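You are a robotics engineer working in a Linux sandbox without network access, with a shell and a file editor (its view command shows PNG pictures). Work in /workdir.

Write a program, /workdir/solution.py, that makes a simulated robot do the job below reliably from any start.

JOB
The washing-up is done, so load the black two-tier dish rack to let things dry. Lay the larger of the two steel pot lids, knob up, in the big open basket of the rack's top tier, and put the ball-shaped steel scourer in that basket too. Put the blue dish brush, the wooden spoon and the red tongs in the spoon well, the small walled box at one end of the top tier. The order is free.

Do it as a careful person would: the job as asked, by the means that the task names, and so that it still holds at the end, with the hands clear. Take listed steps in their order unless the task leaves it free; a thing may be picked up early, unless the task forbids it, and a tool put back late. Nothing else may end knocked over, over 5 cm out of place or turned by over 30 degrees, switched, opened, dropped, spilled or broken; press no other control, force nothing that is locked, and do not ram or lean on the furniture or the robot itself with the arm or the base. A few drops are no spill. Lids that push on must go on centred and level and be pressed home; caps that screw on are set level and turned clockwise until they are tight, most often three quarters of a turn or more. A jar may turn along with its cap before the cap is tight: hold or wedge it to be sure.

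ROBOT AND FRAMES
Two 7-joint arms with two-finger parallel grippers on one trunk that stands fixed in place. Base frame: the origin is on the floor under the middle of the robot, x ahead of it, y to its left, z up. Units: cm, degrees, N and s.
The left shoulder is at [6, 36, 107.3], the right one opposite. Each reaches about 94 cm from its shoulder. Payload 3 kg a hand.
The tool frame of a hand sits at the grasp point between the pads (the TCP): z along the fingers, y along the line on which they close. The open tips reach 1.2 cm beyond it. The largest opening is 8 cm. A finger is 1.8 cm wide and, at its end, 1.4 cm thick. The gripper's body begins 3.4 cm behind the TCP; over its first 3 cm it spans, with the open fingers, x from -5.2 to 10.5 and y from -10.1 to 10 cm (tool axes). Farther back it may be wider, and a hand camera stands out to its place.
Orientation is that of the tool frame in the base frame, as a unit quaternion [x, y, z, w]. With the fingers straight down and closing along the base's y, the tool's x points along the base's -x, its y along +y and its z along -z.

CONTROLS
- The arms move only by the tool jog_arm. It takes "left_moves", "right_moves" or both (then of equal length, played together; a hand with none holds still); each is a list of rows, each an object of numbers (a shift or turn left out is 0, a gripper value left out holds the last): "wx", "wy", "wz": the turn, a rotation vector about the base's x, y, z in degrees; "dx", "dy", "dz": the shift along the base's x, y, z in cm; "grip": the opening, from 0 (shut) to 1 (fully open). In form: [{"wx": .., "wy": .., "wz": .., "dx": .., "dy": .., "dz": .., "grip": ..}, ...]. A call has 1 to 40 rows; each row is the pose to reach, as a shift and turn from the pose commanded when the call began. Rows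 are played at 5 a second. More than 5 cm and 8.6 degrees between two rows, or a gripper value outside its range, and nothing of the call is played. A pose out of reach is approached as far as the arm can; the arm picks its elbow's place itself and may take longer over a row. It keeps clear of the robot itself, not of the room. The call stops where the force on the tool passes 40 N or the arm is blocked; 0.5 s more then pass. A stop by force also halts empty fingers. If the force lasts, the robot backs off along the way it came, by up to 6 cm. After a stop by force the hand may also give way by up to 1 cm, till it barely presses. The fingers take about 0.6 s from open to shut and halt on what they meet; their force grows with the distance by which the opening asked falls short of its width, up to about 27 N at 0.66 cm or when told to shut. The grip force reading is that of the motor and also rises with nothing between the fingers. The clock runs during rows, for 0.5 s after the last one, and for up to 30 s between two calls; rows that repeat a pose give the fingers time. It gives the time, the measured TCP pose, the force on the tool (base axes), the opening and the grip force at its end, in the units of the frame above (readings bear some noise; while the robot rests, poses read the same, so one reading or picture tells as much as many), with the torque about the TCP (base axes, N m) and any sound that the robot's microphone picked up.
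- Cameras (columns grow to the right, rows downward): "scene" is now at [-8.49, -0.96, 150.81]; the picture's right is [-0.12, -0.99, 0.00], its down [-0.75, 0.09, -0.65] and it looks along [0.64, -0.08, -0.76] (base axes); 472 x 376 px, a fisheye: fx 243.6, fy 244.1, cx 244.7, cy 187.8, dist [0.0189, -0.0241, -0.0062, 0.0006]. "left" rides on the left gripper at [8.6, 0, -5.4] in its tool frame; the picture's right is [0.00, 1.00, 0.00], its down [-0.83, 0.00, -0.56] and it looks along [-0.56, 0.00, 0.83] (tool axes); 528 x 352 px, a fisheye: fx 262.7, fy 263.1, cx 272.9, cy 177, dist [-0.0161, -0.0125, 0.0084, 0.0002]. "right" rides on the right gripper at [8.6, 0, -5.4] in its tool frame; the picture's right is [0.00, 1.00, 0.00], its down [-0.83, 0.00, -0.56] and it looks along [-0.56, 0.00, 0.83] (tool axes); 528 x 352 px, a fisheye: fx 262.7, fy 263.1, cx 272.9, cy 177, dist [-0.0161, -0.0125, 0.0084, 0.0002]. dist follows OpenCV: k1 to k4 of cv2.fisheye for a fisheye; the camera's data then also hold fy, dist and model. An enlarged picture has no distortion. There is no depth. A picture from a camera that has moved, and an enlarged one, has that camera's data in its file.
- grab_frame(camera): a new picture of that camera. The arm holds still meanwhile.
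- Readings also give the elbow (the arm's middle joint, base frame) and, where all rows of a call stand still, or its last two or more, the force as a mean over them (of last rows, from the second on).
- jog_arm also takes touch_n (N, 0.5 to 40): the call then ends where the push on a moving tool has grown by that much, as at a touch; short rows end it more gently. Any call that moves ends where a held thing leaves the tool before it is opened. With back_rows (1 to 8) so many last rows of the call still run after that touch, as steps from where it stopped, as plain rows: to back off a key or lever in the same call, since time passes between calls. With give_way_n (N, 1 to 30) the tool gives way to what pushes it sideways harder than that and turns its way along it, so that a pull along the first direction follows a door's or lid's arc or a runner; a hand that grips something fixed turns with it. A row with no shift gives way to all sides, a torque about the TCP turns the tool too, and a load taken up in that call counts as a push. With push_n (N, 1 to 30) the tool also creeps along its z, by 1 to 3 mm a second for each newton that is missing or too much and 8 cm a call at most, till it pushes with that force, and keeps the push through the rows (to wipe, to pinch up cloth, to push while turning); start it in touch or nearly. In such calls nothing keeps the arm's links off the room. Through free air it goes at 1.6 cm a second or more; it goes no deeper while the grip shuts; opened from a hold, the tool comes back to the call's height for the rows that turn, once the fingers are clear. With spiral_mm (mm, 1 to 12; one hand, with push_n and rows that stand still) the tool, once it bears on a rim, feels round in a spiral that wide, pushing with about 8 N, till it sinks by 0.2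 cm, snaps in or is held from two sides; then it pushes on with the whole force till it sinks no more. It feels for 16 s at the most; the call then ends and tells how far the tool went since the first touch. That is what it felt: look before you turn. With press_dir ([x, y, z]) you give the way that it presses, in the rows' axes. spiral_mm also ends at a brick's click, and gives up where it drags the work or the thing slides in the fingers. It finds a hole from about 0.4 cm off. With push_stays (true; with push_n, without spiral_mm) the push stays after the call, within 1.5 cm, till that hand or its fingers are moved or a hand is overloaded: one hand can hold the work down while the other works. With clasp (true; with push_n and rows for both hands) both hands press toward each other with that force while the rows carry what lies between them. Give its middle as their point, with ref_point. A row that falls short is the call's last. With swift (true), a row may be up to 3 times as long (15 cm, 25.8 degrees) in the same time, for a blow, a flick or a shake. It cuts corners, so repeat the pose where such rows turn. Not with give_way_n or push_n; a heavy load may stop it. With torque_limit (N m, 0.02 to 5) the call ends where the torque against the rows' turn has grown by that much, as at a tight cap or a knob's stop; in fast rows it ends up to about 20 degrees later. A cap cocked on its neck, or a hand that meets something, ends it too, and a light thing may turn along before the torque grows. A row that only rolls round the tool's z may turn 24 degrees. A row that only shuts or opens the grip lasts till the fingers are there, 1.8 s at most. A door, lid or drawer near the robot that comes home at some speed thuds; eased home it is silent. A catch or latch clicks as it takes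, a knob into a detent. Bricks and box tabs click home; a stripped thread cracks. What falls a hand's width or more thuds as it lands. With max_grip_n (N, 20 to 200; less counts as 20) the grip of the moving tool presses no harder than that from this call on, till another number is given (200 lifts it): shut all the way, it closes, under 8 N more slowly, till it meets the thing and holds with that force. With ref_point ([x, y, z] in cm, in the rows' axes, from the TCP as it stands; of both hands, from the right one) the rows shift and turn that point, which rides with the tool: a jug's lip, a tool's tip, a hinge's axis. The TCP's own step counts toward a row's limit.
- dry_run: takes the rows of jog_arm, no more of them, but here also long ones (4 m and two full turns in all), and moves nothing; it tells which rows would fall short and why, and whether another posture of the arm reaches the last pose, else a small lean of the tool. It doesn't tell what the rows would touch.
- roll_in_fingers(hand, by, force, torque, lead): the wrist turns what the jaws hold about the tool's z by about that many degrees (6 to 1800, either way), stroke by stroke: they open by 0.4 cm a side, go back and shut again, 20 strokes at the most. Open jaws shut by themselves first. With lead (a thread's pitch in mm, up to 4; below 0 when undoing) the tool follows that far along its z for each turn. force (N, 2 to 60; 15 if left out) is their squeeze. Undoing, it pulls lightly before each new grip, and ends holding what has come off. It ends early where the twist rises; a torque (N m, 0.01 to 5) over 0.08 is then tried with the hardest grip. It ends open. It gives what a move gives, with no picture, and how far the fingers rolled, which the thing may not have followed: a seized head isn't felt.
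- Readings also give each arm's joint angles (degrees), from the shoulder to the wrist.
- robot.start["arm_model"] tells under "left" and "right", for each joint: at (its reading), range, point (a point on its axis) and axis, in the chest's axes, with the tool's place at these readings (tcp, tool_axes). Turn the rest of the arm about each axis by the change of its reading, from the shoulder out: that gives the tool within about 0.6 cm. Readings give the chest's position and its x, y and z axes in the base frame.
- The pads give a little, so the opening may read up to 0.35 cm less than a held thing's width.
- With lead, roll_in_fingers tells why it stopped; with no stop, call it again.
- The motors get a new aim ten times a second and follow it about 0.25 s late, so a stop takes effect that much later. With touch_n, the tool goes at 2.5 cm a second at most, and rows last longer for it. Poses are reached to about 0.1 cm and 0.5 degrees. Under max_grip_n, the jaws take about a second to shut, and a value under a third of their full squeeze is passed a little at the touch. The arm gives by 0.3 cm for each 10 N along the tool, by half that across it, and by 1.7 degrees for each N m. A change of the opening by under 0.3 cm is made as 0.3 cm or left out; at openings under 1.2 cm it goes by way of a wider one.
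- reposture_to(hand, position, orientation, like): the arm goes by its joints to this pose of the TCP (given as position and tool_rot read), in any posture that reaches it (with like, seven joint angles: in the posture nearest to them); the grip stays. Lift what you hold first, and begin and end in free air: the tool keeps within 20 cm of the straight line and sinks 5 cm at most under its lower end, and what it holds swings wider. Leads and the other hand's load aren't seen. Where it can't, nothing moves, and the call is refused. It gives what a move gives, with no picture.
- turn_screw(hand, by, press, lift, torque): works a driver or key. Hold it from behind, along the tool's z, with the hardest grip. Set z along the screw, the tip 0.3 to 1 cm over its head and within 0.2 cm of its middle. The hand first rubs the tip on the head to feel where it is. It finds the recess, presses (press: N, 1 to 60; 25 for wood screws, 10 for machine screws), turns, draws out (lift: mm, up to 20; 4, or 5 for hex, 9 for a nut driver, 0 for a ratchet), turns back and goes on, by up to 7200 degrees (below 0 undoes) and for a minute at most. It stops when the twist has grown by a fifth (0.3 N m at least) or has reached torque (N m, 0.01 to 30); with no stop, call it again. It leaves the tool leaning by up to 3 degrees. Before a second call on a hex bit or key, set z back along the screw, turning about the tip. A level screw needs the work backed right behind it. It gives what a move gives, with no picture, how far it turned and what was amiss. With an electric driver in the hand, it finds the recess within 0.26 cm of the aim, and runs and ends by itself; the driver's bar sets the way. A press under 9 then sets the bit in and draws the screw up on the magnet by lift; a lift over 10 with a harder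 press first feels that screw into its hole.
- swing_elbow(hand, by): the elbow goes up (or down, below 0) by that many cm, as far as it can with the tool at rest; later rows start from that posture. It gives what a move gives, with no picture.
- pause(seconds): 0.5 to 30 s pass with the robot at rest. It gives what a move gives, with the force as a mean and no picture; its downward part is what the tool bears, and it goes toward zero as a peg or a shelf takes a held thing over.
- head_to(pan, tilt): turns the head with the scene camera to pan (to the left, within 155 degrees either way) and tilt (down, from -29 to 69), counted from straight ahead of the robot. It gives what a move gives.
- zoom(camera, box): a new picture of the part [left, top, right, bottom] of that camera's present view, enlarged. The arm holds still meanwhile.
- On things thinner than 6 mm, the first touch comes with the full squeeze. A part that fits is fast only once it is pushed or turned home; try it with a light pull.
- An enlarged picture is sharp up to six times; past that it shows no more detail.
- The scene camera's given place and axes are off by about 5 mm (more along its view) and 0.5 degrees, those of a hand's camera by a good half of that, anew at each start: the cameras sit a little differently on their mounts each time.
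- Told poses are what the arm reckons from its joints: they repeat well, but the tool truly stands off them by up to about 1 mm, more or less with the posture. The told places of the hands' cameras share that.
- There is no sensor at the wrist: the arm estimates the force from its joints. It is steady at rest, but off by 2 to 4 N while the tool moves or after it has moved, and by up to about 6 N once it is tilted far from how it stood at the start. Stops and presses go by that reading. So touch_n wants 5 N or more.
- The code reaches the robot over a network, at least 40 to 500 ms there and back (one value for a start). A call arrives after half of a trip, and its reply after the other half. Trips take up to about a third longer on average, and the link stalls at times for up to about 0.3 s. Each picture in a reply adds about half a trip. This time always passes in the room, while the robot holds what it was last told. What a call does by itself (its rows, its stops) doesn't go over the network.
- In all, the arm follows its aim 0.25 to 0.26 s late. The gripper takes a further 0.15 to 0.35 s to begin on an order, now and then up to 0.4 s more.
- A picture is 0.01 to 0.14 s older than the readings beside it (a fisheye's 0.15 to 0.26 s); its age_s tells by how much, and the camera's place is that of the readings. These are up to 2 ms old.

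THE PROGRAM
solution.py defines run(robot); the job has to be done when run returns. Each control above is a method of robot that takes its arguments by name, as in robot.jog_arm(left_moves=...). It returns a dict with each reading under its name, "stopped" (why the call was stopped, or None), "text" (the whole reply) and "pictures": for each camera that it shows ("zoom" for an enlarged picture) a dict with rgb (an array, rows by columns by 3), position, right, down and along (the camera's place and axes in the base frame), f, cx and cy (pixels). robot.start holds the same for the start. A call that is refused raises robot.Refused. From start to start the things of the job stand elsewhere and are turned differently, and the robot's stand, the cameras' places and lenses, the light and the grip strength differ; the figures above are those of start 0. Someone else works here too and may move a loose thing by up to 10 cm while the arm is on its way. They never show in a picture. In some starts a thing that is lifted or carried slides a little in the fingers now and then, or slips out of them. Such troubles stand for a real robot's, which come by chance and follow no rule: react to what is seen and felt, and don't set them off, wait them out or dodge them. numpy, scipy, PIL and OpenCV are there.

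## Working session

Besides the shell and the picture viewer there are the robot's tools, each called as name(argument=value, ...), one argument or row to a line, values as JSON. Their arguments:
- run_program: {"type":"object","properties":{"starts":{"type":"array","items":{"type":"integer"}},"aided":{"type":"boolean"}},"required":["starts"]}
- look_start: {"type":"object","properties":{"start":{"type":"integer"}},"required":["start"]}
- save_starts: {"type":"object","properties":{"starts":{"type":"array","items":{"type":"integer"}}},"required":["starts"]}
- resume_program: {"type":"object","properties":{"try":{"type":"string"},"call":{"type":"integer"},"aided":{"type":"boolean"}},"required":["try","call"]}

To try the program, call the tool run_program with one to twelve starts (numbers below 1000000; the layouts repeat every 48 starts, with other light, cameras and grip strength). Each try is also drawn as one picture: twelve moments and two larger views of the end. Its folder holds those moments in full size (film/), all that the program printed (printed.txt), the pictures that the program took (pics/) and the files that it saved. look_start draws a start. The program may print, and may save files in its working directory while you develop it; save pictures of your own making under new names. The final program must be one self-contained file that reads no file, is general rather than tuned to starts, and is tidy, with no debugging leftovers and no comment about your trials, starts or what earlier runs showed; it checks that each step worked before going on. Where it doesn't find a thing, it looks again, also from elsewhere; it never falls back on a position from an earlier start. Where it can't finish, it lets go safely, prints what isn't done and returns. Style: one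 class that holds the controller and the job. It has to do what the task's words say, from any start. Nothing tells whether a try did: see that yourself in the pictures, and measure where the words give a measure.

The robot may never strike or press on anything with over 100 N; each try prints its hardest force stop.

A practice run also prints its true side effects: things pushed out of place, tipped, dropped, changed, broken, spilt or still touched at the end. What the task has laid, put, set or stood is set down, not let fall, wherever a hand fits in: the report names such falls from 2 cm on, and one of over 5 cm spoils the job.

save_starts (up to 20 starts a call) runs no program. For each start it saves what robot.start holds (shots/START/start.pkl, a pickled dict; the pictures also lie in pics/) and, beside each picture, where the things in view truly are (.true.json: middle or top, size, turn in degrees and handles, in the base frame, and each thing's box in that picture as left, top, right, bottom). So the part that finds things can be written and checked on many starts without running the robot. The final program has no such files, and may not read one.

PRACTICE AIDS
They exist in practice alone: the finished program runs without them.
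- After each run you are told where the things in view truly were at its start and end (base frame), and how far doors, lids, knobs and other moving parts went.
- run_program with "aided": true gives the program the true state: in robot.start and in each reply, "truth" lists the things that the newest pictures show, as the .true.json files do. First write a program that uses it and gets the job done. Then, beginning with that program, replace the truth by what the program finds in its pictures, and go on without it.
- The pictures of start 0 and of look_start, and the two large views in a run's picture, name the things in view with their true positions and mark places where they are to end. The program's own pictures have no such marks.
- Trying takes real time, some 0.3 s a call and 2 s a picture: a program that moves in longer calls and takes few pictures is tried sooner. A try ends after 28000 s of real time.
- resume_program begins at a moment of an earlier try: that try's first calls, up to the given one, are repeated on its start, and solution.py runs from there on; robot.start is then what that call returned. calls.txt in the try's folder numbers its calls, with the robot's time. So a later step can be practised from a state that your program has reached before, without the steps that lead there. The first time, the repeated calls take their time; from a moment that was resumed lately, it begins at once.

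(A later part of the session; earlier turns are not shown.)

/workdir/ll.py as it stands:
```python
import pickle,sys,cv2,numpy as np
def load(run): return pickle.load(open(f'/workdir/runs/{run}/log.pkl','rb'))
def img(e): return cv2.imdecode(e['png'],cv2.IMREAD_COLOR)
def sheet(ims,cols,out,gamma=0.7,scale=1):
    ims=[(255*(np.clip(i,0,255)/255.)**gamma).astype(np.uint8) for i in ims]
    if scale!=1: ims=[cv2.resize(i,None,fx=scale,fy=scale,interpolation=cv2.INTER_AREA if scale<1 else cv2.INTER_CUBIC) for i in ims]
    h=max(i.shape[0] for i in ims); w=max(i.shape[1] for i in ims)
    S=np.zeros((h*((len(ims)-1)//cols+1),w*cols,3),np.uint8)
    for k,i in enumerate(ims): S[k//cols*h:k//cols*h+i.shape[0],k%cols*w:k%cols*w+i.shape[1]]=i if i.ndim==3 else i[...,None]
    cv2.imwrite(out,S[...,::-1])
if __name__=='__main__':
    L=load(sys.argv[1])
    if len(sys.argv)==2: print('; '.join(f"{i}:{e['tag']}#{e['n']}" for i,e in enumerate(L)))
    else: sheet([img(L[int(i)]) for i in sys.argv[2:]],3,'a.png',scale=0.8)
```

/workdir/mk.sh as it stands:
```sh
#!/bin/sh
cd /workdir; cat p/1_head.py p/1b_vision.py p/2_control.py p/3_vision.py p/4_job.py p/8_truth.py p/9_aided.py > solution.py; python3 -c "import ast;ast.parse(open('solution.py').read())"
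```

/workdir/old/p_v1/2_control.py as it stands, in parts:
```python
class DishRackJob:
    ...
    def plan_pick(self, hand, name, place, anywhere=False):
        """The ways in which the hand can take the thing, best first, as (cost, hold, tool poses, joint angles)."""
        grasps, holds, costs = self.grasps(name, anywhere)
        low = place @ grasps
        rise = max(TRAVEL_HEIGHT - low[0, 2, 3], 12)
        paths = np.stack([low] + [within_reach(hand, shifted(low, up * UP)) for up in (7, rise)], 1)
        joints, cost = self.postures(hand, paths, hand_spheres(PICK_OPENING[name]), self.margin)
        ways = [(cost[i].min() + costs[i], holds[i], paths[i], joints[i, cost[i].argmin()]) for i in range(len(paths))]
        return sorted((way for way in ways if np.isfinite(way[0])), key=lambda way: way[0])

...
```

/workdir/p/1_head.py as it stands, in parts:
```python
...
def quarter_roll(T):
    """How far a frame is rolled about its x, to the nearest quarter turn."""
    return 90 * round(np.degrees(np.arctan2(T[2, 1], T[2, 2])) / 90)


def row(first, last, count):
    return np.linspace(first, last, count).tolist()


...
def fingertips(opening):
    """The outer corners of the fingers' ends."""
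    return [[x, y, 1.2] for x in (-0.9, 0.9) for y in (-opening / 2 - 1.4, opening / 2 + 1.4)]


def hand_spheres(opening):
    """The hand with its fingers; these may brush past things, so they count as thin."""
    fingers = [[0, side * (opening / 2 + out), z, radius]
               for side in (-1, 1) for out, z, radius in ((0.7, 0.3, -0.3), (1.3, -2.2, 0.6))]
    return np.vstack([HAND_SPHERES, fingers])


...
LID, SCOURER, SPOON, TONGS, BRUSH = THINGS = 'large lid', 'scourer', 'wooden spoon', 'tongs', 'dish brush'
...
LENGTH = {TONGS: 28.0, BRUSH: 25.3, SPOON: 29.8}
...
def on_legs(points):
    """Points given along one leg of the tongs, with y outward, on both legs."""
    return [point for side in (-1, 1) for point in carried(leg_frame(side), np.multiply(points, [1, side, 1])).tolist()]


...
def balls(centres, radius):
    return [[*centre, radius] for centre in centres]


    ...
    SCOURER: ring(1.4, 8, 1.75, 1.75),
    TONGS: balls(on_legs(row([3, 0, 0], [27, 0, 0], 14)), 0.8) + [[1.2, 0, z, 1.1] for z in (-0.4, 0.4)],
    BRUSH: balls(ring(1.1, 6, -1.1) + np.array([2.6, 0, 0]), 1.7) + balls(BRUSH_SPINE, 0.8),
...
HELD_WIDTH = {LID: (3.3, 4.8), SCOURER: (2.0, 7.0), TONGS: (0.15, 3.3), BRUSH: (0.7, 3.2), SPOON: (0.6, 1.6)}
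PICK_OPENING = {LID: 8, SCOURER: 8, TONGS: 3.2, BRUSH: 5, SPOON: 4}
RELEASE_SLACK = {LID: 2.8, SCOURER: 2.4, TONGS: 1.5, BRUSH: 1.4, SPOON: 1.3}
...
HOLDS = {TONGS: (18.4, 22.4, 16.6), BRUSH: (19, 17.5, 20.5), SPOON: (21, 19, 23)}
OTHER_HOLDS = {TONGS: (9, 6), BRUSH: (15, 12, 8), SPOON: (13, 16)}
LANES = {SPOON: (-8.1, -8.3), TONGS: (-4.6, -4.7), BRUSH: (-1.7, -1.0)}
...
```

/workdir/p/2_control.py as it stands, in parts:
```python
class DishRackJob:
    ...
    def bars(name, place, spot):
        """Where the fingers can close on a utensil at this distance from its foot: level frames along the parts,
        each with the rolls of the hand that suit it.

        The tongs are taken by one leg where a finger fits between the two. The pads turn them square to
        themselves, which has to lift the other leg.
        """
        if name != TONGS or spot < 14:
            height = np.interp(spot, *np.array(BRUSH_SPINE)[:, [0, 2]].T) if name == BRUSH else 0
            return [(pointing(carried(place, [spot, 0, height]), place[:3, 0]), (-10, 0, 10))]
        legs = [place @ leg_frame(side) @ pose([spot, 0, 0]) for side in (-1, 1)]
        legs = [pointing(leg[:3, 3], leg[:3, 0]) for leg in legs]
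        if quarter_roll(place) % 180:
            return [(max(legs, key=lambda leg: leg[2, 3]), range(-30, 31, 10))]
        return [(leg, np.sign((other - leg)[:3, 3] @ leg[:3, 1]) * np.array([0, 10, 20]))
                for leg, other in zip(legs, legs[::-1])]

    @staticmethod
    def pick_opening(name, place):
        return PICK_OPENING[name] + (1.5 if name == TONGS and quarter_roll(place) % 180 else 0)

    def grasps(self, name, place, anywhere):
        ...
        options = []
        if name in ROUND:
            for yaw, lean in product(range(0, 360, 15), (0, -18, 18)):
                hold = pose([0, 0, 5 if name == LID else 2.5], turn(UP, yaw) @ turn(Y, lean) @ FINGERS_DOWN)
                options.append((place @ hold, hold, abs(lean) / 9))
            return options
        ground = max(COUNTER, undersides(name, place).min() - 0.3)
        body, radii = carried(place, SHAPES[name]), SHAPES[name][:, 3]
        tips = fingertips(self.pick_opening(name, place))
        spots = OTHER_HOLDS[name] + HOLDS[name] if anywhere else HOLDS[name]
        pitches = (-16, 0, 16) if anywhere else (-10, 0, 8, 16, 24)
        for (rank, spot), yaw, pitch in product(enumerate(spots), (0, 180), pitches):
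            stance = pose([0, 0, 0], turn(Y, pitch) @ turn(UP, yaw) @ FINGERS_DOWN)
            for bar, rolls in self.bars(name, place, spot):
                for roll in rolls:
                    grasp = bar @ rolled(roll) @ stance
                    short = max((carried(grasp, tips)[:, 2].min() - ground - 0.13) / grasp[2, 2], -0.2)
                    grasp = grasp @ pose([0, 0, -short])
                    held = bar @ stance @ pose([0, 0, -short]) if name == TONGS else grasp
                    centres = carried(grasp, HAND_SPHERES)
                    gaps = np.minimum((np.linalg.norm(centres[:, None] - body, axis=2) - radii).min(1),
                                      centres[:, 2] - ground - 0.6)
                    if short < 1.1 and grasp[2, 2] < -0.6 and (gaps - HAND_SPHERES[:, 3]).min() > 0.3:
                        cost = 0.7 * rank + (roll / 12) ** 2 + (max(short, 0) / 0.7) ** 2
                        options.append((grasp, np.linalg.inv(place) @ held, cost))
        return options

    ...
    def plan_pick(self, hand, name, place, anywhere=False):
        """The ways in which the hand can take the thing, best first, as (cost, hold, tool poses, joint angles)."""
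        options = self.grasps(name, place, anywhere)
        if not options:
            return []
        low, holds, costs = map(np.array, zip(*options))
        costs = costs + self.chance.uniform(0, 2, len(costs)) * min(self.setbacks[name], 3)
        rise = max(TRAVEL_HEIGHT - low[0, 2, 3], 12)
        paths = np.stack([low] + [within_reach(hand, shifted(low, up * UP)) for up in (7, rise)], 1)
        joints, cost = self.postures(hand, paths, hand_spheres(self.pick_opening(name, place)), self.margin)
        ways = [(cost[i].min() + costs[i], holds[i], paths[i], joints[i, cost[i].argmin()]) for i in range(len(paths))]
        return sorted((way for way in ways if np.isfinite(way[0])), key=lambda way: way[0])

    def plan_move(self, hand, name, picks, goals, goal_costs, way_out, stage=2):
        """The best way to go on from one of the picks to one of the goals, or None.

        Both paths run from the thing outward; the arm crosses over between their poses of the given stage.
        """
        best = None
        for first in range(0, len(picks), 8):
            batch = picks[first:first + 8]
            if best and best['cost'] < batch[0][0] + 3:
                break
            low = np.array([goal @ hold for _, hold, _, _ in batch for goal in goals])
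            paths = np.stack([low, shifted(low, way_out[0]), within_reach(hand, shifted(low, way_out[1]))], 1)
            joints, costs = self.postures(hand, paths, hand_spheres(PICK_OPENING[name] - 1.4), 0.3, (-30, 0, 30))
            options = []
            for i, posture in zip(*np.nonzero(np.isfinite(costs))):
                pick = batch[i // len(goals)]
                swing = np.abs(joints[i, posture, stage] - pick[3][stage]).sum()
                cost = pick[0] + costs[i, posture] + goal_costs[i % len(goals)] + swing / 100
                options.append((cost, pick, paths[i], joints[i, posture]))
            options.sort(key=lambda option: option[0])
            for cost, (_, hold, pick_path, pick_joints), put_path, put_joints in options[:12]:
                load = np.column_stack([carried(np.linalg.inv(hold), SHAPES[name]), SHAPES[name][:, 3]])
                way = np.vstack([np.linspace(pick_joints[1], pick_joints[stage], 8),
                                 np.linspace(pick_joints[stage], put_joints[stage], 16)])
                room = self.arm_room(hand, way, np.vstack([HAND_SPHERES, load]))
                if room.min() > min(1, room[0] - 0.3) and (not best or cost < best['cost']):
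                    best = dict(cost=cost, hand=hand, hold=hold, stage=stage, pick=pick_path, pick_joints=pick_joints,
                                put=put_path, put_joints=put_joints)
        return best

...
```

```bash
cd /workdir && python3 - <<'EOF'
f='/workdir/p/1_head.py'; s=open(f).read()
s=s.replace("""    TONGS: balls(on_legs(row([3, 0, 0], [27, 0, 0], 14)), 0.8) + [[1.2, 0, z, 1.1] for z in (-0.4, 0.4)],""",
"""    TONGS: balls(on_legs(row([3, 0, 0], [27, 0, 0], 14) + row([25.5, 0, -0.7], [25.5, 0, 0.7], 2)), 0.8)
    + row([1.2, 0, -0.4, 1.1], [1.2, 0, 0.4, 1.1], 2),""")
s=s.replace("TONGS: 3.2, BRUSH: 5, SPOON: 4}","TONGS: 4.4, BRUSH: 5, SPOON: 4}\nLEG_OPENING, LEGS_PART = 2.6, 11")
s=s.replace("OTHER_HOLDS = {TONGS: (9, 6),","OTHER_HOLDS = {TONGS: (14, 12, 6),")
open(f,'w').write(s)
f='/workdir/p/2_control.py'; s=open(f).read()
s=s.replace("if name != TONGS or spot < 14:","if name != TONGS or spot < LEGS_PART:")
s=s.replace("np.array([0, 10, 20]))","np.array([0, 10, 20, 30]))")
s=s.replace("""    def pick_opening(name, place):
        return PICK_OPENING[name] + (1.5 if name == TONGS and quarter_roll(place) % 180 else 0)
""","""    def pick_opening(name, place, spot):
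        between_legs = name == TONGS and spot > LEGS_PART and not quarter_roll(place) % 180
        return LEG_OPENING if between_legs else PICK_OPENING[name]
""")
s=s.replace("""        tips = fingertips(self.pick_opening(name, place))
""","")
s=s.replace("""            for bar, rolls in self.bars(name, place, spot):""","""            tips = fingertips(self.pick_opening(name, place, spot))
            for bar, rolls in self.bars(name, place, spot):""")
s=s.replace("if short < 1.1 and","if short < (1.3 if name == TONGS else 1.1) and")
s=s.replace("hand_spheres(self.pick_opening(name, place)), self.margin)","hand_spheres(PICK_OPENING[name]), self.margin)")
s=s.replace("hand_spheres(PICK_OPENING[name] - 1.4), 0.3","hand_spheres(min(PICK_OPENING[name] - 1.4, 2.6) if name in LENGTH else 6.6), 0.3")
open(f,'w').write(s)
f='/workdir/p/4_job.py'; s=open(f).read()
s=s.replace("self.pick_opening(name, place))","self.pick_opening(name, place, plan['hold'][0, 3]))")
open(f,'w').write(s)
EOF
./mk.sh; (python3 t8.py tongs $(seq 0 2 47) > t8a.txt) & (python3 t8.py tongs $(seq 1 2 47) > t8b.txt); wait; sort -n -s -k1,1 t8a.txt t8b.txt | cut -c1-190
```

```text
0 [0. 0.] tongs        right m1.0 cost 3.3 0.2s DIRECT room 4.6 4.0 hold [18.3 -2.4  0.1] z [ 0.3  0.3 -0.9] [-0.1  0.4 -0.9] 
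1 [-0. -5.] tongs        right m1.0 cost 16.5 0.1s DIRECT room 1.7 4.7 hold [22.7  2.9  1. ] z [ 0.3  0.4 -0.9] [-0.1  0.4 -0.9] 
2 [0. 0.] tongs        right m1.0 cost 8.6 0.2s DIRECT room 3.4 3.7 hold [18.3  2.4  0.7] z [-0.1  0.3 -0.9] [-0.2  0.7 -0.7] 
3 [5. 0.] tongs        right m1.0 cost 3.7 0.1s DIRECT room 2.9 4.3 hold [18.4 -2.4  0.5] z [-0.2  0.3 -0.9] [-0.   0.5 -0.9] 
5 [-0.  0.] tongs        right m1.0 cost 8.9 0.2s DIRECT room 2.9 2.7 hold [18.3  2.4  0.7] z [-0.   0.3 -0.9] [-0.   0.7 -0.7] 
6 [-0.  0.] tongs        right m1.0 cost 10.4 0.2s DIRECT room 2.2 2.7 hold [18.3  2.4  0.7] z [-0.1  0.3 -0.9] [-0.   0.7 -0.7] 
7 [5. 0.] tongs        right m1.0 cost 7.6 2.3s RELAY1 room 1.5 2.5 hold [11.9 -1.7  0.3] z [ 0.   0.2 -1. ] [ 0.  0. -1.] (array([ 47.7, -65.8]), array([1., 0.]))
8 [5. 5.] tongs        right m1.0 cost 8.8 0.2s DIRECT room 4.0 2.8 hold [18.3  2.4  0.7] z [-0.   0.3 -0.9] [-0.   0.7 -0.7] 
9 [-0.  0.] tongs        right m1.0 cost 8.9 0.2s DIRECT room 2.9 2.7 hold [18.3  2.4  0.7] z [-0.   0.3 -0.9] [-0.   0.7 -0.7] 
11 [ 0. -5.] tongs        right m1.0 cost 12.6 0.2s DIRECT room 2.2 4.5 hold [22.4  2.9  0.8] z [ 0.   0.4 -0.9] [-0.2  0.6 -0.8] 
12 [-0. -5.] tongs        right m1.0 cost 9.6 0.2s DIRECT room 2.4 3.7 hold [18.3  2.4  0.7] z [-0.   0.3 -0.9] [-0.2  0.7 -0.7] 
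13 [0. 0.] tongs        right m1.0 cost 4.2 0.1s DIRECT room 2.7 4.3 hold [18.4 -2.4  0.5] z [-0.2  0.3 -0.9] [-0.   0.5 -0.9] 
14 [ 5. -5.] tongs        right m1.0 cost 10.0 2.2s RELAY1 room 2.4 1.8 hold [11.9 -1.7  0.7] z [-0.1  0.3 -0.9] [ 0.  0. -1.] (array([ 47.6, -65.8]), array([1., 0.]))
15 [0. 0.] tongs        right m1.0 cost 10.2 0.1s DIRECT room 1.0 5.0 hold [22.2 -2.9  0.3] z [ 0.   0.2 -1. ] [-0.   0.7 -0.7] 
16 [-0. -5.] tongs        right m1.0 cost 11.2 0.2s DIRECT room 2.0 3.3 hold [22.2  2.9  0.7] z [-0.1  0.3 -0.9] [-0.   0.7 -0.7] 
17 [-0.  0.] tongs        right m1.0 cost 8.9 0.2s DIRECT room 2.9 2.7 hold [18.3  2.4  0.7] z [-0.   0.3 -0.9] [-0.   0.7 -0.7] 
18 [-0. -5.] tongs        right m1.0 cost 2.2 0.2s DIRECT room 4.6 4.0 hold [18.3 -2.4  0.1] z [-0.2  0.4 -0.9] [-0.1  0.4 -0.9] 
19 [0. 0.] tongs        right m1.0 cost 16.6 1.3s PUSH [ 57.9 -53.8] [ 57.8 -58.1] [-0.1  0.7 -0.7] 1.5
20 [0. 0.] tongs        right m1.0 cost 8.8 0.2s DIRECT room 3.8 2.7 hold [18.3  2.4  0.7] z [-0.1  0.3 -0.9] [-0.   0.7 -0.7] 
21 [-0.  0.] tongs        right m1.0 cost 4.6 0.2s DIRECT room 4.5 2.8 hold [22.3  2.9  0. ] z [ 0.2  0.2 -1. ] [ 0.   0.5 -0.9] 
22 [0. 0.] tongs        right m1.0 cost 11.6 0.1s DIRECT room 2.1 2.2 hold [16.6 -2.2  0.8] z [-0.2  0.3 -0.9] [-0.   0.6 -0.8] 
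23 [-0.  0.] tongs        right m0.2 cost 24.6 2.5s PUSH [ 53.6 -52.8] [ 56.6 -63. ] [-0.   0.7 -0.7] 0.4
24 [ 0. -5.] tongs        right m0.2 cost 24.6 2.5s PUSH [ 59.1 -52.8] [ 62.5 -62.9] [ 0.1  0.7 -0.7] 0.5
25 [-0.  0.] tongs        right m1.0 cost 10.2 0.2s DIRECT room 2.3 2.7 hold [18.3  2.4  0.7] z [-0.1  0.3 -0.9] [-0.   0.7 -0.7] 
26 [0. 0.] tongs        right m1.0 cost 10.6 0.1s DIRECT room 2.6 2.2 hold [16.6 -2.2  0.8] z [-0.1  0.4 -0.9] [-0.   0.6 -0.8] 
27 [-0.  0.] tongs        right m1.0 cost 12.4 0.2s DIRECT room 2.1 3.3 hold [22.2  2.9  0.7] z [-0.1  0.3 -0.9] [-0.   0.7 -0.7] 
28 [5. 0.] tongs        right m1.0 cost 8.3 0.2s DIRECT room 3.7 2.7 hold [18.3  2.4  0.7] z [-0.   0.3 -0.9] [-0.   0.7 -0.7] 
29 [0. 0.] tongs        right m1.0 cost 8.9 0.2s DIRECT room 2.9 2.7 hold [18.3  2.4  0.7] z [-0.   0.3 -0.9] [-0.   0.7 -0.7] 
30 [5. 5.] tongs        right m1.0 cost 10.9 2.4s RELAY1 room 1.7 2.5 hold [11.7 -1.6  0.9] z [ 0.3  0.3 -0.9] [ 0.3 -0.  -1. ] (array([ 47.6, -65.8]), array([ 1., -0.]))
31 [0. 0.] tongs        right m1.0 cost 8.9 0.2s DIRECT room 2.9 2.7 hold [18.3  2.4  0.7] z [-0.   0.3 -0.9] [-0.   0.7 -0.7] 
32 [0. 0.] tongs        right m1.0 cost 8.9 0.2s DIRECT room 2.9 2.7 hold [18.3  2.4  0.7] z [-0.   0.3 -0.9] [-0.   0.7 -0.7] 
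33 [0. 0.] tongs        right m1.0 cost 15.4 1.3s PUSH [ 62.4 -54.4] [ 62.5 -58.7] [-0.1  0.5 -0.9] 1.5
34 [-0. -5.] tongs        right m1.0 cost 3.1 0.2s DIRECT room 3.5 4.0 hold [18.3 -2.4  0.1] z [ 0.3  0.3 -0.9] [-0.1  0.4 -0.9] 
35 [-0.  0.] tongs        right m1.0 cost 3.4 0.2s DIRECT room 4.0 3.7 hold [18.3 -2.4  0.4] z [ 0.1  0.2 -1. ] [-0.   0.6 -0.8] 
36 [0. 0.] tongs        right m1.0 cost 11.1 0.1s DIRECT room 1.4 3.8 hold [18.4 -2.4  0.8] z [-0.1  0.3 -0.9] [-0.   0.6 -0.8] 
37 [5. 0.] tongs        right m1.0 cost 7.3 0.1s DIRECT room 1.8 2.4 hold [18.3 -2.4  0.3] z [-0.1  0.1 -1. ] [-0.   0.7 -0.7] 
38 [5. 0.] tongs        right m1.0 cost 6.0 0.2s DIRECT room 3.6 3.8 hold [18.4 -2.4  0.8] z [-0.1  0.3 -0.9] [-0.   0.6 -0.8] 
39 [-0.  0.] tongs        right m1.0 cost 2.0 0.2s DIRECT room 4.0 4.0 hold [18.3 -2.4  0.1] z [-0.2  0.3 -0.9] [-0.1  0.4 -0.9] 
40 [ 0. -5.] tongs        right m1.0 cost 9.6 0.2s DIRECT room 2.4 3.7 hold [18.3  2.4  0.7] z [-0.   0.3 -0.9] [-0.2  0.7 -0.7] 
41 [-0.  0.] tongs        right m1.0 cost 4.0 0.2s DIRECT room 3.3 3.1 hold [18.3  2.4  0. ] z [ 0.2  0.2 -1. ] [-0.1  0.5 -0.8] 
42 [-0. -5.] tongs        right m1.0 cost 8.5 0.2s DIRECT room 1.4 3.7 hold [18.3 -2.4  0.4] z [-0.1  0.2 -1. ] [-0.   0.6 -0.8] 
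43 [ 5. -5.] tongs        right m1.0 cost 6.0 0.2s DIRECT room 3.3 3.5 hold [18.3  2.4  0.4] z [ 0.1  0.2 -1. ] [-0.2  0.6 -0.8] 
44 [-0.  0.] tongs        right m1.0 cost 8.9 0.1s DIRECT room 2.1 3.8 hold [18.4 -2.4  0.8] z [-0.1  0.3 -0.9] [-0.   0.6 -0.8] 
45 [-0.  0.] tongs        right m1.0 cost 9.1 0.1s DIRECT room 2.8 3.9 hold [18.1  2.4  0.9] z [ 0.1  0.4 -0.9] [-0.2  0.8 -0.5] 
46 [0. 0.] tongs        right m1.0 cost 8.7 0.2s DIRECT room 3.7 2.7 hold [18.3  2.4  0.7] z [-0.   0.3 -0.9] [-0.   0.7 -0.7] 
47 [0. 0.] tongs        right m1.0 cost 2.0 0.2s DIRECT room 4.6 4.0 hold [18.3 -2.4  0.1] z [-0.2  0.4 -0.9] [-0.1  0.4 -0.9] 
```

run_program(
  starts=[0,2],
  aided=true,
)

```text
start 0: the program ran to its end; ended at 423 s after 234 calls; force stops 0; side effects: none; picture: runs/014_start0/film.png
truly, at the start (base frame, cm): large steel lid middle [62.4, 15.5, 88.9], turned 104.0 degrees; dish rack top basket top [64.4, -31.5, 103.6], turned -180.0 degrees; steel scourer middle [54.5, 35.5, 87.7], turned -125.0 degrees; dish brush middle [81.0, 31.0, 88.0], turned -88.0 degrees; dish rack spoon well top [59.0, -9.8, 103.6], turned -180.0 degrees; wooden spoon middle [65.0, 45.0, 86.8], turned 180.0 degrees; tongs middle [63.8, -62.4, 87.5], turned -122.0 degrees; dish rack middle [62.5, -24.4, 99.7], turned -180.0 degrees
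truly, at the end (base frame, cm): large steel lid middle [64.6, -28.7, 111.1], turned 73.0 degrees; dish rack top basket top [64.4, -31.8, 103.6], turned -180.0 degrees; steel scourer middle [64.6, -42.6, 105.7], turned 103.0 degrees; dish brush middle [63.7, -6.9, 111.7], turned -106.0 degrees; wooden spoon middle [54.8, -5.0, 112.8], turned -87.0 degrees; tongs middle [57.8, -5.0, 113.0], turned 86.0 degrees
truly, parts that move: kettle lid turns from 0 (shut) to 82 (open) degrees: -0 at the start, -0 to -0 on the way, -0 at the end; kitchen scale tare button slides from 0 (shut) to 2 (open) mm: -0 at the start, -0 to -0 on the way, -0 at the end; kettle switch turns from 0 (shut) to 14 (open) degrees: 0 at the start, 0 to 0 on the way, 0 at the end; top drawer slides from 0 (shut) to 515 (open) mm: -0 at the start, -0 to -0 on the way, -0 at the end; right low cupboard door turns from 0 (shut) to 108 (open) degrees: 0 at the start, 0 to 0 on the way, 0 at the end
The rack is loaded.

start 2: the program ran to its end; ended at 403 s after 247 calls; force stops 0; side effects: none; picture: runs/014_start2/film.png
truly, at the start (base frame, cm): large steel lid middle [59.3, 17.1, 88.9], turned 8.0 degrees; dish rack top basket top [64.4, -31.5, 103.6], turned -180.0 degrees; steel scourer middle [69.8, 35.9, 87.7], turned -74.0 degrees; dish brush middle [81.0, 31.0, 88.0], turned -88.0 degrees; dish rack spoon well top [59.0, -9.8, 103.6], turned -180.0 degrees; wooden spoon middle [65.0, 45.0, 86.8], turned 180.0 degrees; tongs middle [69.9, -59.8, 87.5], turned -176.0 degrees; dish rack middle [62.5, -24.4, 99.7], turned -180.0 degrees
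truly, at the end (base frame, cm): large steel lid middle [64.1, -28.5, 111.1], turned -21.0 degrees; dish rack top basket top [64.1, -31.5, 103.6], turned 180.0 degrees; steel scourer middle [64.0, -42.8, 105.7], turned -106.0 degrees; dish brush middle [63.5, -6.6, 111.7], turned -105.0 degrees; dish rack spoon well top [58.8, -9.8, 103.5], turned 180.0 degrees; wooden spoon middle [54.8, -4.7, 112.8], turned -88.0 degrees; tongs middle [57.4, -4.8, 113.0], turned 88.0 degrees
truly, parts that move: kettle lid turns from 0 (shut) to 82 (open) degrees: -0 at the start, -0 to -0 on the way, -0 at the end; kitchen scale tare button slides from 0 (shut) to 2 (open) mm: -0 at the start, -0 to -0 on the way, -0 at the end; kettle switch turns from 0 (shut) to 14 (open) degrees: 0 at the start, 0 to 0 on the way, 0 at the end; top drawer slides from 0 (shut) to 515 (open) mm: -0 at the start, -0 to -0 on the way, -0 at the end
scourer: it is not in the fingers (opening 2.55 cm)
The rack is loaded.
```

```bash
cd /workdir && cat runs/014_start0/debug.txt | cut -c1-220; echo; cat runs/014_start2/debug.txt | cut -c1-220
```

```text
#12 t=14 rack [ 63.7 -25.   -0.7] true [ 63.7 -24.9] -180.0
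#23 t=29 found large lid [-1.6 40.6  0. ] dir [0. 0. 1.] roll 0 err [0.2 0.1 0. ]
   plan right direct m 1.0 cost 1.2 hold [0. 0. 5.] z [ 0.  0. -1.] put [ 64.7 -28.6 112.6] 0s
   hover [-0.2 -0.2  0. ] err [ 0.  -0.1  0. ]
   #36 jog_ t=60 [64.72, -28.53, 113.3] w4.06 touch
#48 t=77 rack [ 63.5 -25.   -1.2] true [ 63.7 -24.9] -180.0
#48 t=77 found large lid [ 1.2 -3.7 22.1] dir [-0.  0.  1.] roll 0 err [ 0.  -0.1 -0.2] STOWED [ 1.1 -3.5 25.1] 1
#57 t=92 found scourer [-10.5  60.3   0. ] dir [0. 0. 1.] roll 0 err [-0.2  0.   0. ]
   plan right direct m 1.0 cost 10.0 hold [0.  0.  2.5] z [ 0.2  0.2 -1. ] put [ 64.  -42.4 107.6] 0s
   hover [-1.   0.2  0. ] err [-1.2  0.2  0. ]
   #72 jog_ t=127 [64.0, -42.0, 113.57] w3.86 touch
#87 t=153 rack [ 63.7 -25.2  -0.7] true [ 63.7 -25.1] -180.0
#87 t=153 found scourer [  0.7 -17.5  19.4] dir [0. 0. 1.] roll 0 err [-0.4 -0.2  1.5] STOWED [  1.1 -17.4  19.7] 8
#96 t=167 found wooden spoon [ 0.6 70.1  0.6] dir [ 1. -0.  0.] roll 0 err [ 0.2 -0.1  0. ]
   plan left direct m 1.0 cost 4.6 hold [21.   0.   0.7] z [ 0.  0. -1.] put [ 55.7  -0.7 118.2] 0s
   hover [-0.5 -0.   0. ] err [-0.2 -0.2  0. ]
   held w 1.09 foot moved [ 0.3 -0.  -0.6] err [-0.1  0.  -0.2] err [-0.1  0.2  0. ]
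#170 t=293 found tongs [ -0.4 -36.1   1.5] dir [-0.5 -0.8  0. ] roll -180 err [ 0.  -0.2  0. ]
   plan right direct m 1.0 cost 2.9 hold [18.3 -2.4 -0. ] z [ 0.1  0.2 -1. ] put [ 56.8  -2.1 116.5] 0s
   hover [-0.3 -0.1  0. ] err [-0.3 -0.3  0. ]
   held w 0.39 foot moved [-0.2 -0.   0.1] err [-0.1  0.4  0.3] err [-0.1  0.6  0.4]
   #185 jog_ t=331 [56.85, -1.8, 117.65] w0.39 touch
#197 t=350 found tongs [-4.4 19.7 27. ] dir [0.  0.8 0.6] roll 0 err [ 0.2 -0.1  0.3] STOWED [-6.1 20.2 27.1] 39
#206 t=363 found dish brush [16.4 56.8  1.9] dir [-0.   1.  -0.1] roll 0 err [ 0.1  0.1 -0. ]
   plan left direct m 1.0 cost 3.4 hold [19.   0.   0.1] z [-0.   0.1 -1. ] put [ 63.   -3.3 118.8] 0s
   hover [-0.3 -0.   0. ] err [-0.3  0.1 -0. ]
   held w 2.46 foot moved [0. 0. 0.] err [0.  0.2 0.1] err [0.  0.2 0.1]
   #221 jog_ t=398 [62.68, -2.66, 121.03] w2.46 touch
#233 t=416 found dish brush [ 0.5 18.9 26.8] dir [-0.1  0.7  0.7] roll 180 err [-0.3  0.1  1.4] STOWED [-0.3 18.3 25.7] 104
#233 t=416 found wooden spoon [-8.9 20.1 26.6] dir [-0.   0.8  0.6] roll 180 err [ 0.4 -0.2  0. ] STOWED [-9.3 20.1 26.8] 39
!! The rack is loaded.

#12 t=13 rack [ 63.4 -24.9  -0.4] true [ 63.7 -24.9] -180.0
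#23 t=27 found large lid [-4.8 42.2  0. ] dir [0. 0. 1.] roll 0 err [-0.3  0.2  0. ]
   plan right direct m 1.0 cost 1.2 hold [0. 0. 5.] z [ 0.  0. -1.] put [ 64.4 -28.5 112.6] 0s
   hover [ 0.4 -0.3  0. ] err [ 0.1 -0.   0. ]
   #36 jog_ t=55 [64.45, -28.46, 113.41] w4.05 touch
#48 t=69 found large lid [ 0.8 -3.7 22.2] dir [0. 0. 1.] roll 0 err [-0.4 -0.2 -0.1] STOWED [ 1.1 -3.5 25.1] 1
#57 t=82 found scourer [ 5.5 60.9  0. ] dir [0. 0. 1.] roll 0 err [-0.5  0.   0. ]
   plan left relay m 1.0 cost 0.4 hold [0.  0.  2.5] z [ 0.  0. -1.] put [62.6 14.1 88.5] 6s
   hover [-0.3  0.4  0. ] err [-0.8  0.5  0. ]
   #68 jog_ t=107 [69.21, 35.95, 95.48] w2.55 the held thing left the tool; the commanded p
!! scourer: it is not in the fingers (opening 2.55 cm)
#82 t=125 found scourer [ 5.5 61.2  0. ] dir [0. 0. 1.] roll 0 err [-0.5 -0.   0. ]
   plan left relay m 1.0 cost 0.5 hold [0.  0.  2.5] z [ 0.  0. -1.] put [62.6 14.1 88.5] 5s
   hover [ 0. -0.  0.] err [-0.5 -0.1  0. ]
   #94 jog_ t=150 [62.49, 14.06, 92.48] w1.97 the held thing left the tool; the commanded p
   #95 jog_ t=152 [62.52, 14.05, 90.61] w0.0 touch
#108 t=168 found scourer [-1.4 38.9  0. ] dir [0. 0. 1.] roll 0 err [-0.9 -0.   0. ]
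   plan right direct m 1.0 cost 7.7 hold [0.  0.  2.5] z [ 0.  0. -1.] put [ 63.9 -42.3 107.6] 0s
   hover [0.6 0.3 0. ] err [-0.2  0.3  0. ]
#134 t=213 found scourer [  0.4 -17.8  18.8] dir [0. 0. 1.] roll 0 err [-0.8  0.1  1. ] STOWED [  1.2 -17.9  19.6] 4
#143 t=224 found wooden spoon [ 0.2 69.8  0.6] dir [1. 0. 0.] roll 0 err [-0.6 -0.1  0. ]
   plan left direct m 1.0 cost 4.1 hold [21.1  0.   0.8] z [-0.1 -0.  -1. ] put [ 55.2  -0.3 118.4] 0s
   hover [ 0.6 -0.2  0. ] err [ 0.1 -0.2  0. ]
   held w 1.09 foot moved [-1.6  0.  -0.1] err [-0.   0.2  0.1] err [-0.1 -1.  -0.9]
#173 t=279 found wooden spoon [-8.6 20.  26.9] dir [-0.   0.8  0.6] roll 180 err [-0.3 -0.3  0.3] STOWED [-8.4 20.1 26.8] 39
#181 t=289 found tongs [  7.4 -33.5   1.5] dir [-1.  -0.1  0. ] roll 180 err [-0.3 -0.2  0. ]
   plan right direct m 1.0 cost 8.5 hold [18.3 -2.4 -0.7] z [-0.1  0.3 -0.9] put [ 56.4  -3.2 118. ] 0s
   hover [0.4 0.1 0. ] err [ 0.1 -0.   0. ]
   held w 0.37 foot moved [-0.8 -0.1  0.3] err [-0.1 -0.2 -0.1] err [-0.1 -0.7 -0.8]
   #195 jog_ t=321 [56.36, -3.14, 117.63] w0.37 touch
#208 t=337 rack [ 63.1 -24.9  -1. ] true [ 63.5 -24.9] 180.0
#208 t=337 found tongs [-4.9 19.5 27.2] dir [0.  0.8 0.6] roll 0 err [-0.3 -0.1  0.6] STOWED [-6.1 20.2 27.1] 39
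#218 t=350 found dish brush [16.1 56.7  1.9] dir [-0.   1.  -0.1] roll 0 err [-0.8  0.4 -0. ]
   plan left direct m 1.0 cost 3.9 hold [19.   0.   0.1] z [-0.   0.1 -1. ] put [ 62.5  -3.  118.8] 0s
   hover [0.3 0.3 0. ] err [-0.4  0.7 -0. ]
   held w 2.41 foot moved [0. 0. 0.] err [-0.1  0.5  0.6] err [-0.1  0.5  0.6]
   #233 jog_ t=380 [62.18, -2.13, 121.61] w2.41 touch
#245 t=396 found dish brush [ 0.7 19.3 26.4] dir [-0.1  0.7  0.7] roll 0 err [-0.3  0.5  0.9] STOWED [-0.  18.3 25.7] 106
!! The rack is loaded.
```

View /workdir/runs/014_start0/film.png

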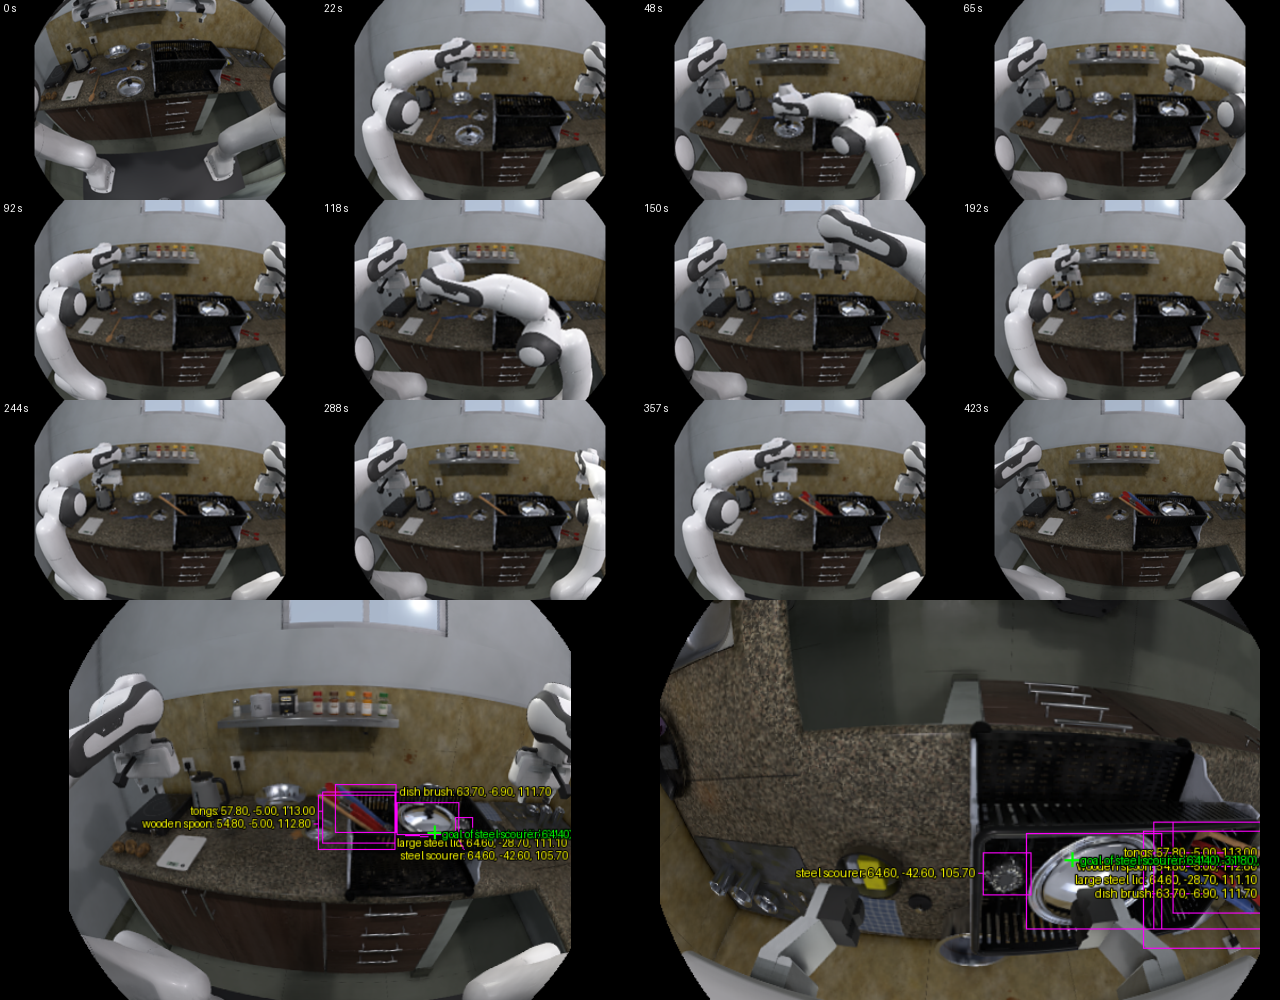

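```bash
cd /workdir && python3 ll.py 014_start0; python3 - <<'EOF'
from ll import *
A=load('014_start0'); B=load('014_start2')
sheet([img(e) for e in A[-3:]+B[-3:]],3,'a.png',scale=1,gamma=0.6)
EOF
```

```text
0:rack wide#3; 1:survey rack 3#6; 2:survey rack 3#8; 3:survey rack 3#10; 4:survey rack 3#12; 5:other#14; 6:survey left 14#17; 7:survey left 14#19; 8:survey left 14#21; 9:survey left 14#23; 10:hover large lid#28; 11:survey rack 39#42; 12:survey rack 39#44; 13:survey rack 39#46; 14:survey rack 39#48; 15:survey left 48#51; 16:survey left 48#53; 17:survey left 48#55; 18:survey left 48#57; 19:hover scourer#64; 20:survey rack 77#81; 21:survey rack 77#83; 22:survey rack 77#85; 23:survey rack 77#87; 24:survey left 87#90; 25:survey left 87#92; 26:survey left 87#94; 27:survey left 87#96; 28:hover wooden spoon#103; 29:held wooden spoon#111; 30:survey rack 116#119; 31:survey rack 116#121; 32:survey rack 116#123; 33:survey rack 116#125; 34:survey left 125#129; 35:survey left 125#131; 36:survey left 125#133; 37:survey left 125#135; 38:survey right 135#138; 39:survey right 135#140; 40:survey right 135#142; 41:survey right 135#144; 42:survey rack 144#146; 43:survey rack 144#148; 44:survey rack 144#150; 45:survey rack 144#152; 46:survey left 152#155; 47:survey left 152#157; 48:survey left 152#159; 49:survey left 152#161; 50:survey right 161#164; 51:survey right 161#166; 52:survey right 161#168; 53:survey right 161#170; 54:hover tongs#175; 55:held tongs#183; 56:survey rack 188#191; 57:survey rack 188#193; 58:survey rack 188#195; 59:survey rack 188#197; 60:survey left 197#200; 61:survey left 197#202; 62:survey left 197#204; 63:survey left 197#206; 64:hover dish brush#212; 65:held dish brush#219; 66:survey rack 224#227; 67:survey rack 224#229; 68:survey rack 224#231; 69:survey rack 224#233
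```

View /workdir/a.png

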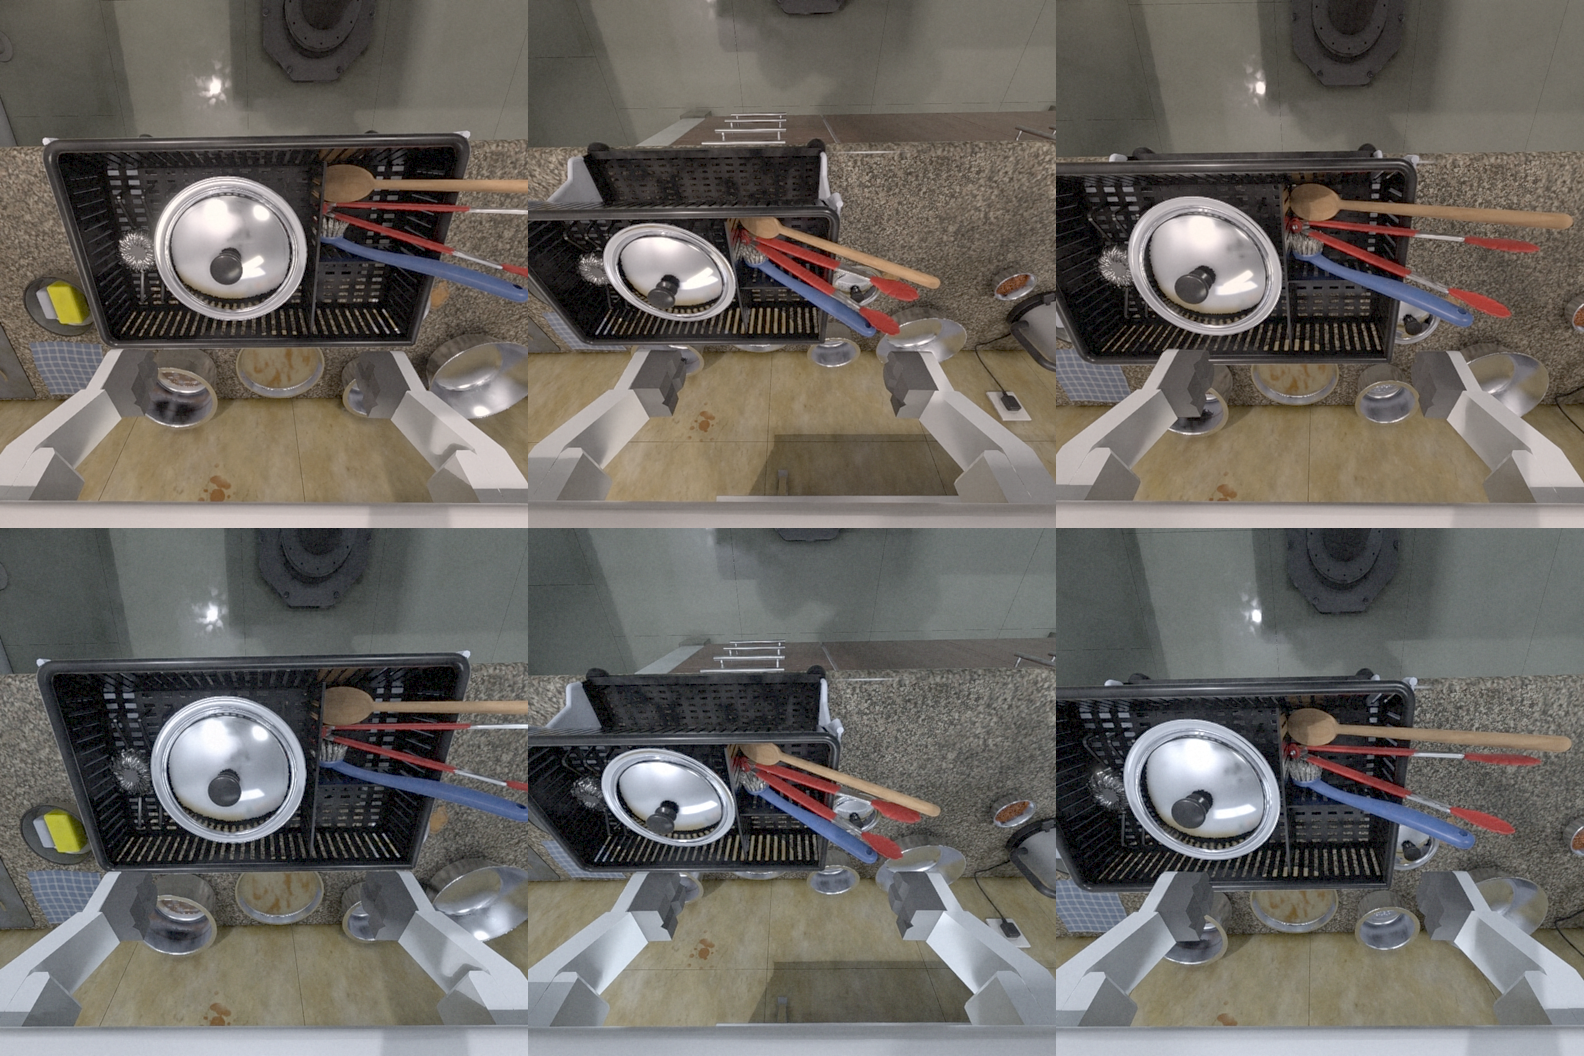

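```bash
cd /workdir && sed -n '62,69p;86,96p' runs/014_start2/calls.txt | cut -c1-260; grep -n "SCOURER" old/p_v1/* | cut -c1-200 | head -20; python3 - <<'EOF'
from ll import *
A=load('014_start0'); B=load('014_start2')
sheet([img(e) for e in [A[31],A[33],A[19]]+[e for e in B if e['tag']=='hover scourer']],3,'a.png',scale=0.8,gamma=0.8)
EOF
```

```text
62 96.8 s jog_arm
63 99.8 s jog_arm
64 99.8 s zoom
65 100.9 s jog_arm
66 103.2 s jog_arm
67 105.1 s jog_arm
68 106.7 s jog_arm
69 108.7 s jog_arm
86 137.1 s jog_arm
87 137.1 s zoom
88 138.2 s jog_arm
89 140.6 s jog_arm
90 142.5 s jog_arm
91 143.8 s jog_arm
92 145.9 s reposture_to
93 147.4 s jog_arm
94 149.9 s jog_arm
95 152.2 s jog_arm
96 153.6 s jog_arm
old/p_v1/1_head.py:184:LID, SCOURER, TONGS, SPOON, BRUSH = 'large lid', 'scourer', 'tongs', 'wooden spoon', 'dish brush'
old/p_v1/1_head.py:185:ROUND = (LID, SCOURER)
old/p_v1/1_head.py:189:    SCOURER: ring(1.9, 8, 1.75, 1.75),
old/p_v1/1_head.py:194:HELD_WIDTH = {LID: (3.3, 4.6), SCOURER: (2.0, 7.0), TONGS: (0.15, 1.4), SPOON: (0.6, 1.6), BRUSH: (0.7, 3.2)}
old/p_v1/1_head.py:195:PICK_OPENING = {LID: 8, SCOURER: 8, TONGS: 3.2, SPOON: 4, BRUSH: 5}
old/p_v1/1_head.py:196:RELEASE_OPENING = {LID: 7, SCOURER: 8, TONGS: 2, SPOON: 2.4, BRUSH: 4}
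old/p_v1/4_job.py:39:        sink = 0 if name == SCOURER and plan['into_rack'] else 0.8
old/p_v1/4_job.py:93:        for name in (LID, SCOURER, SPOON, TONGS, BRUSH):
old/p_v1/8_truth.py:3:TRUE_NAMES = {LID: 'large steel lid', SCOURER: 'steel scourer', TONGS: 'tongs', SPOON: 'wooden spoon', BRUSH: 'dish brush'}
old/p_v1/8_truth.py:9:    if name == SCOURER: return pose(c - [0, 0, 1.75])
```

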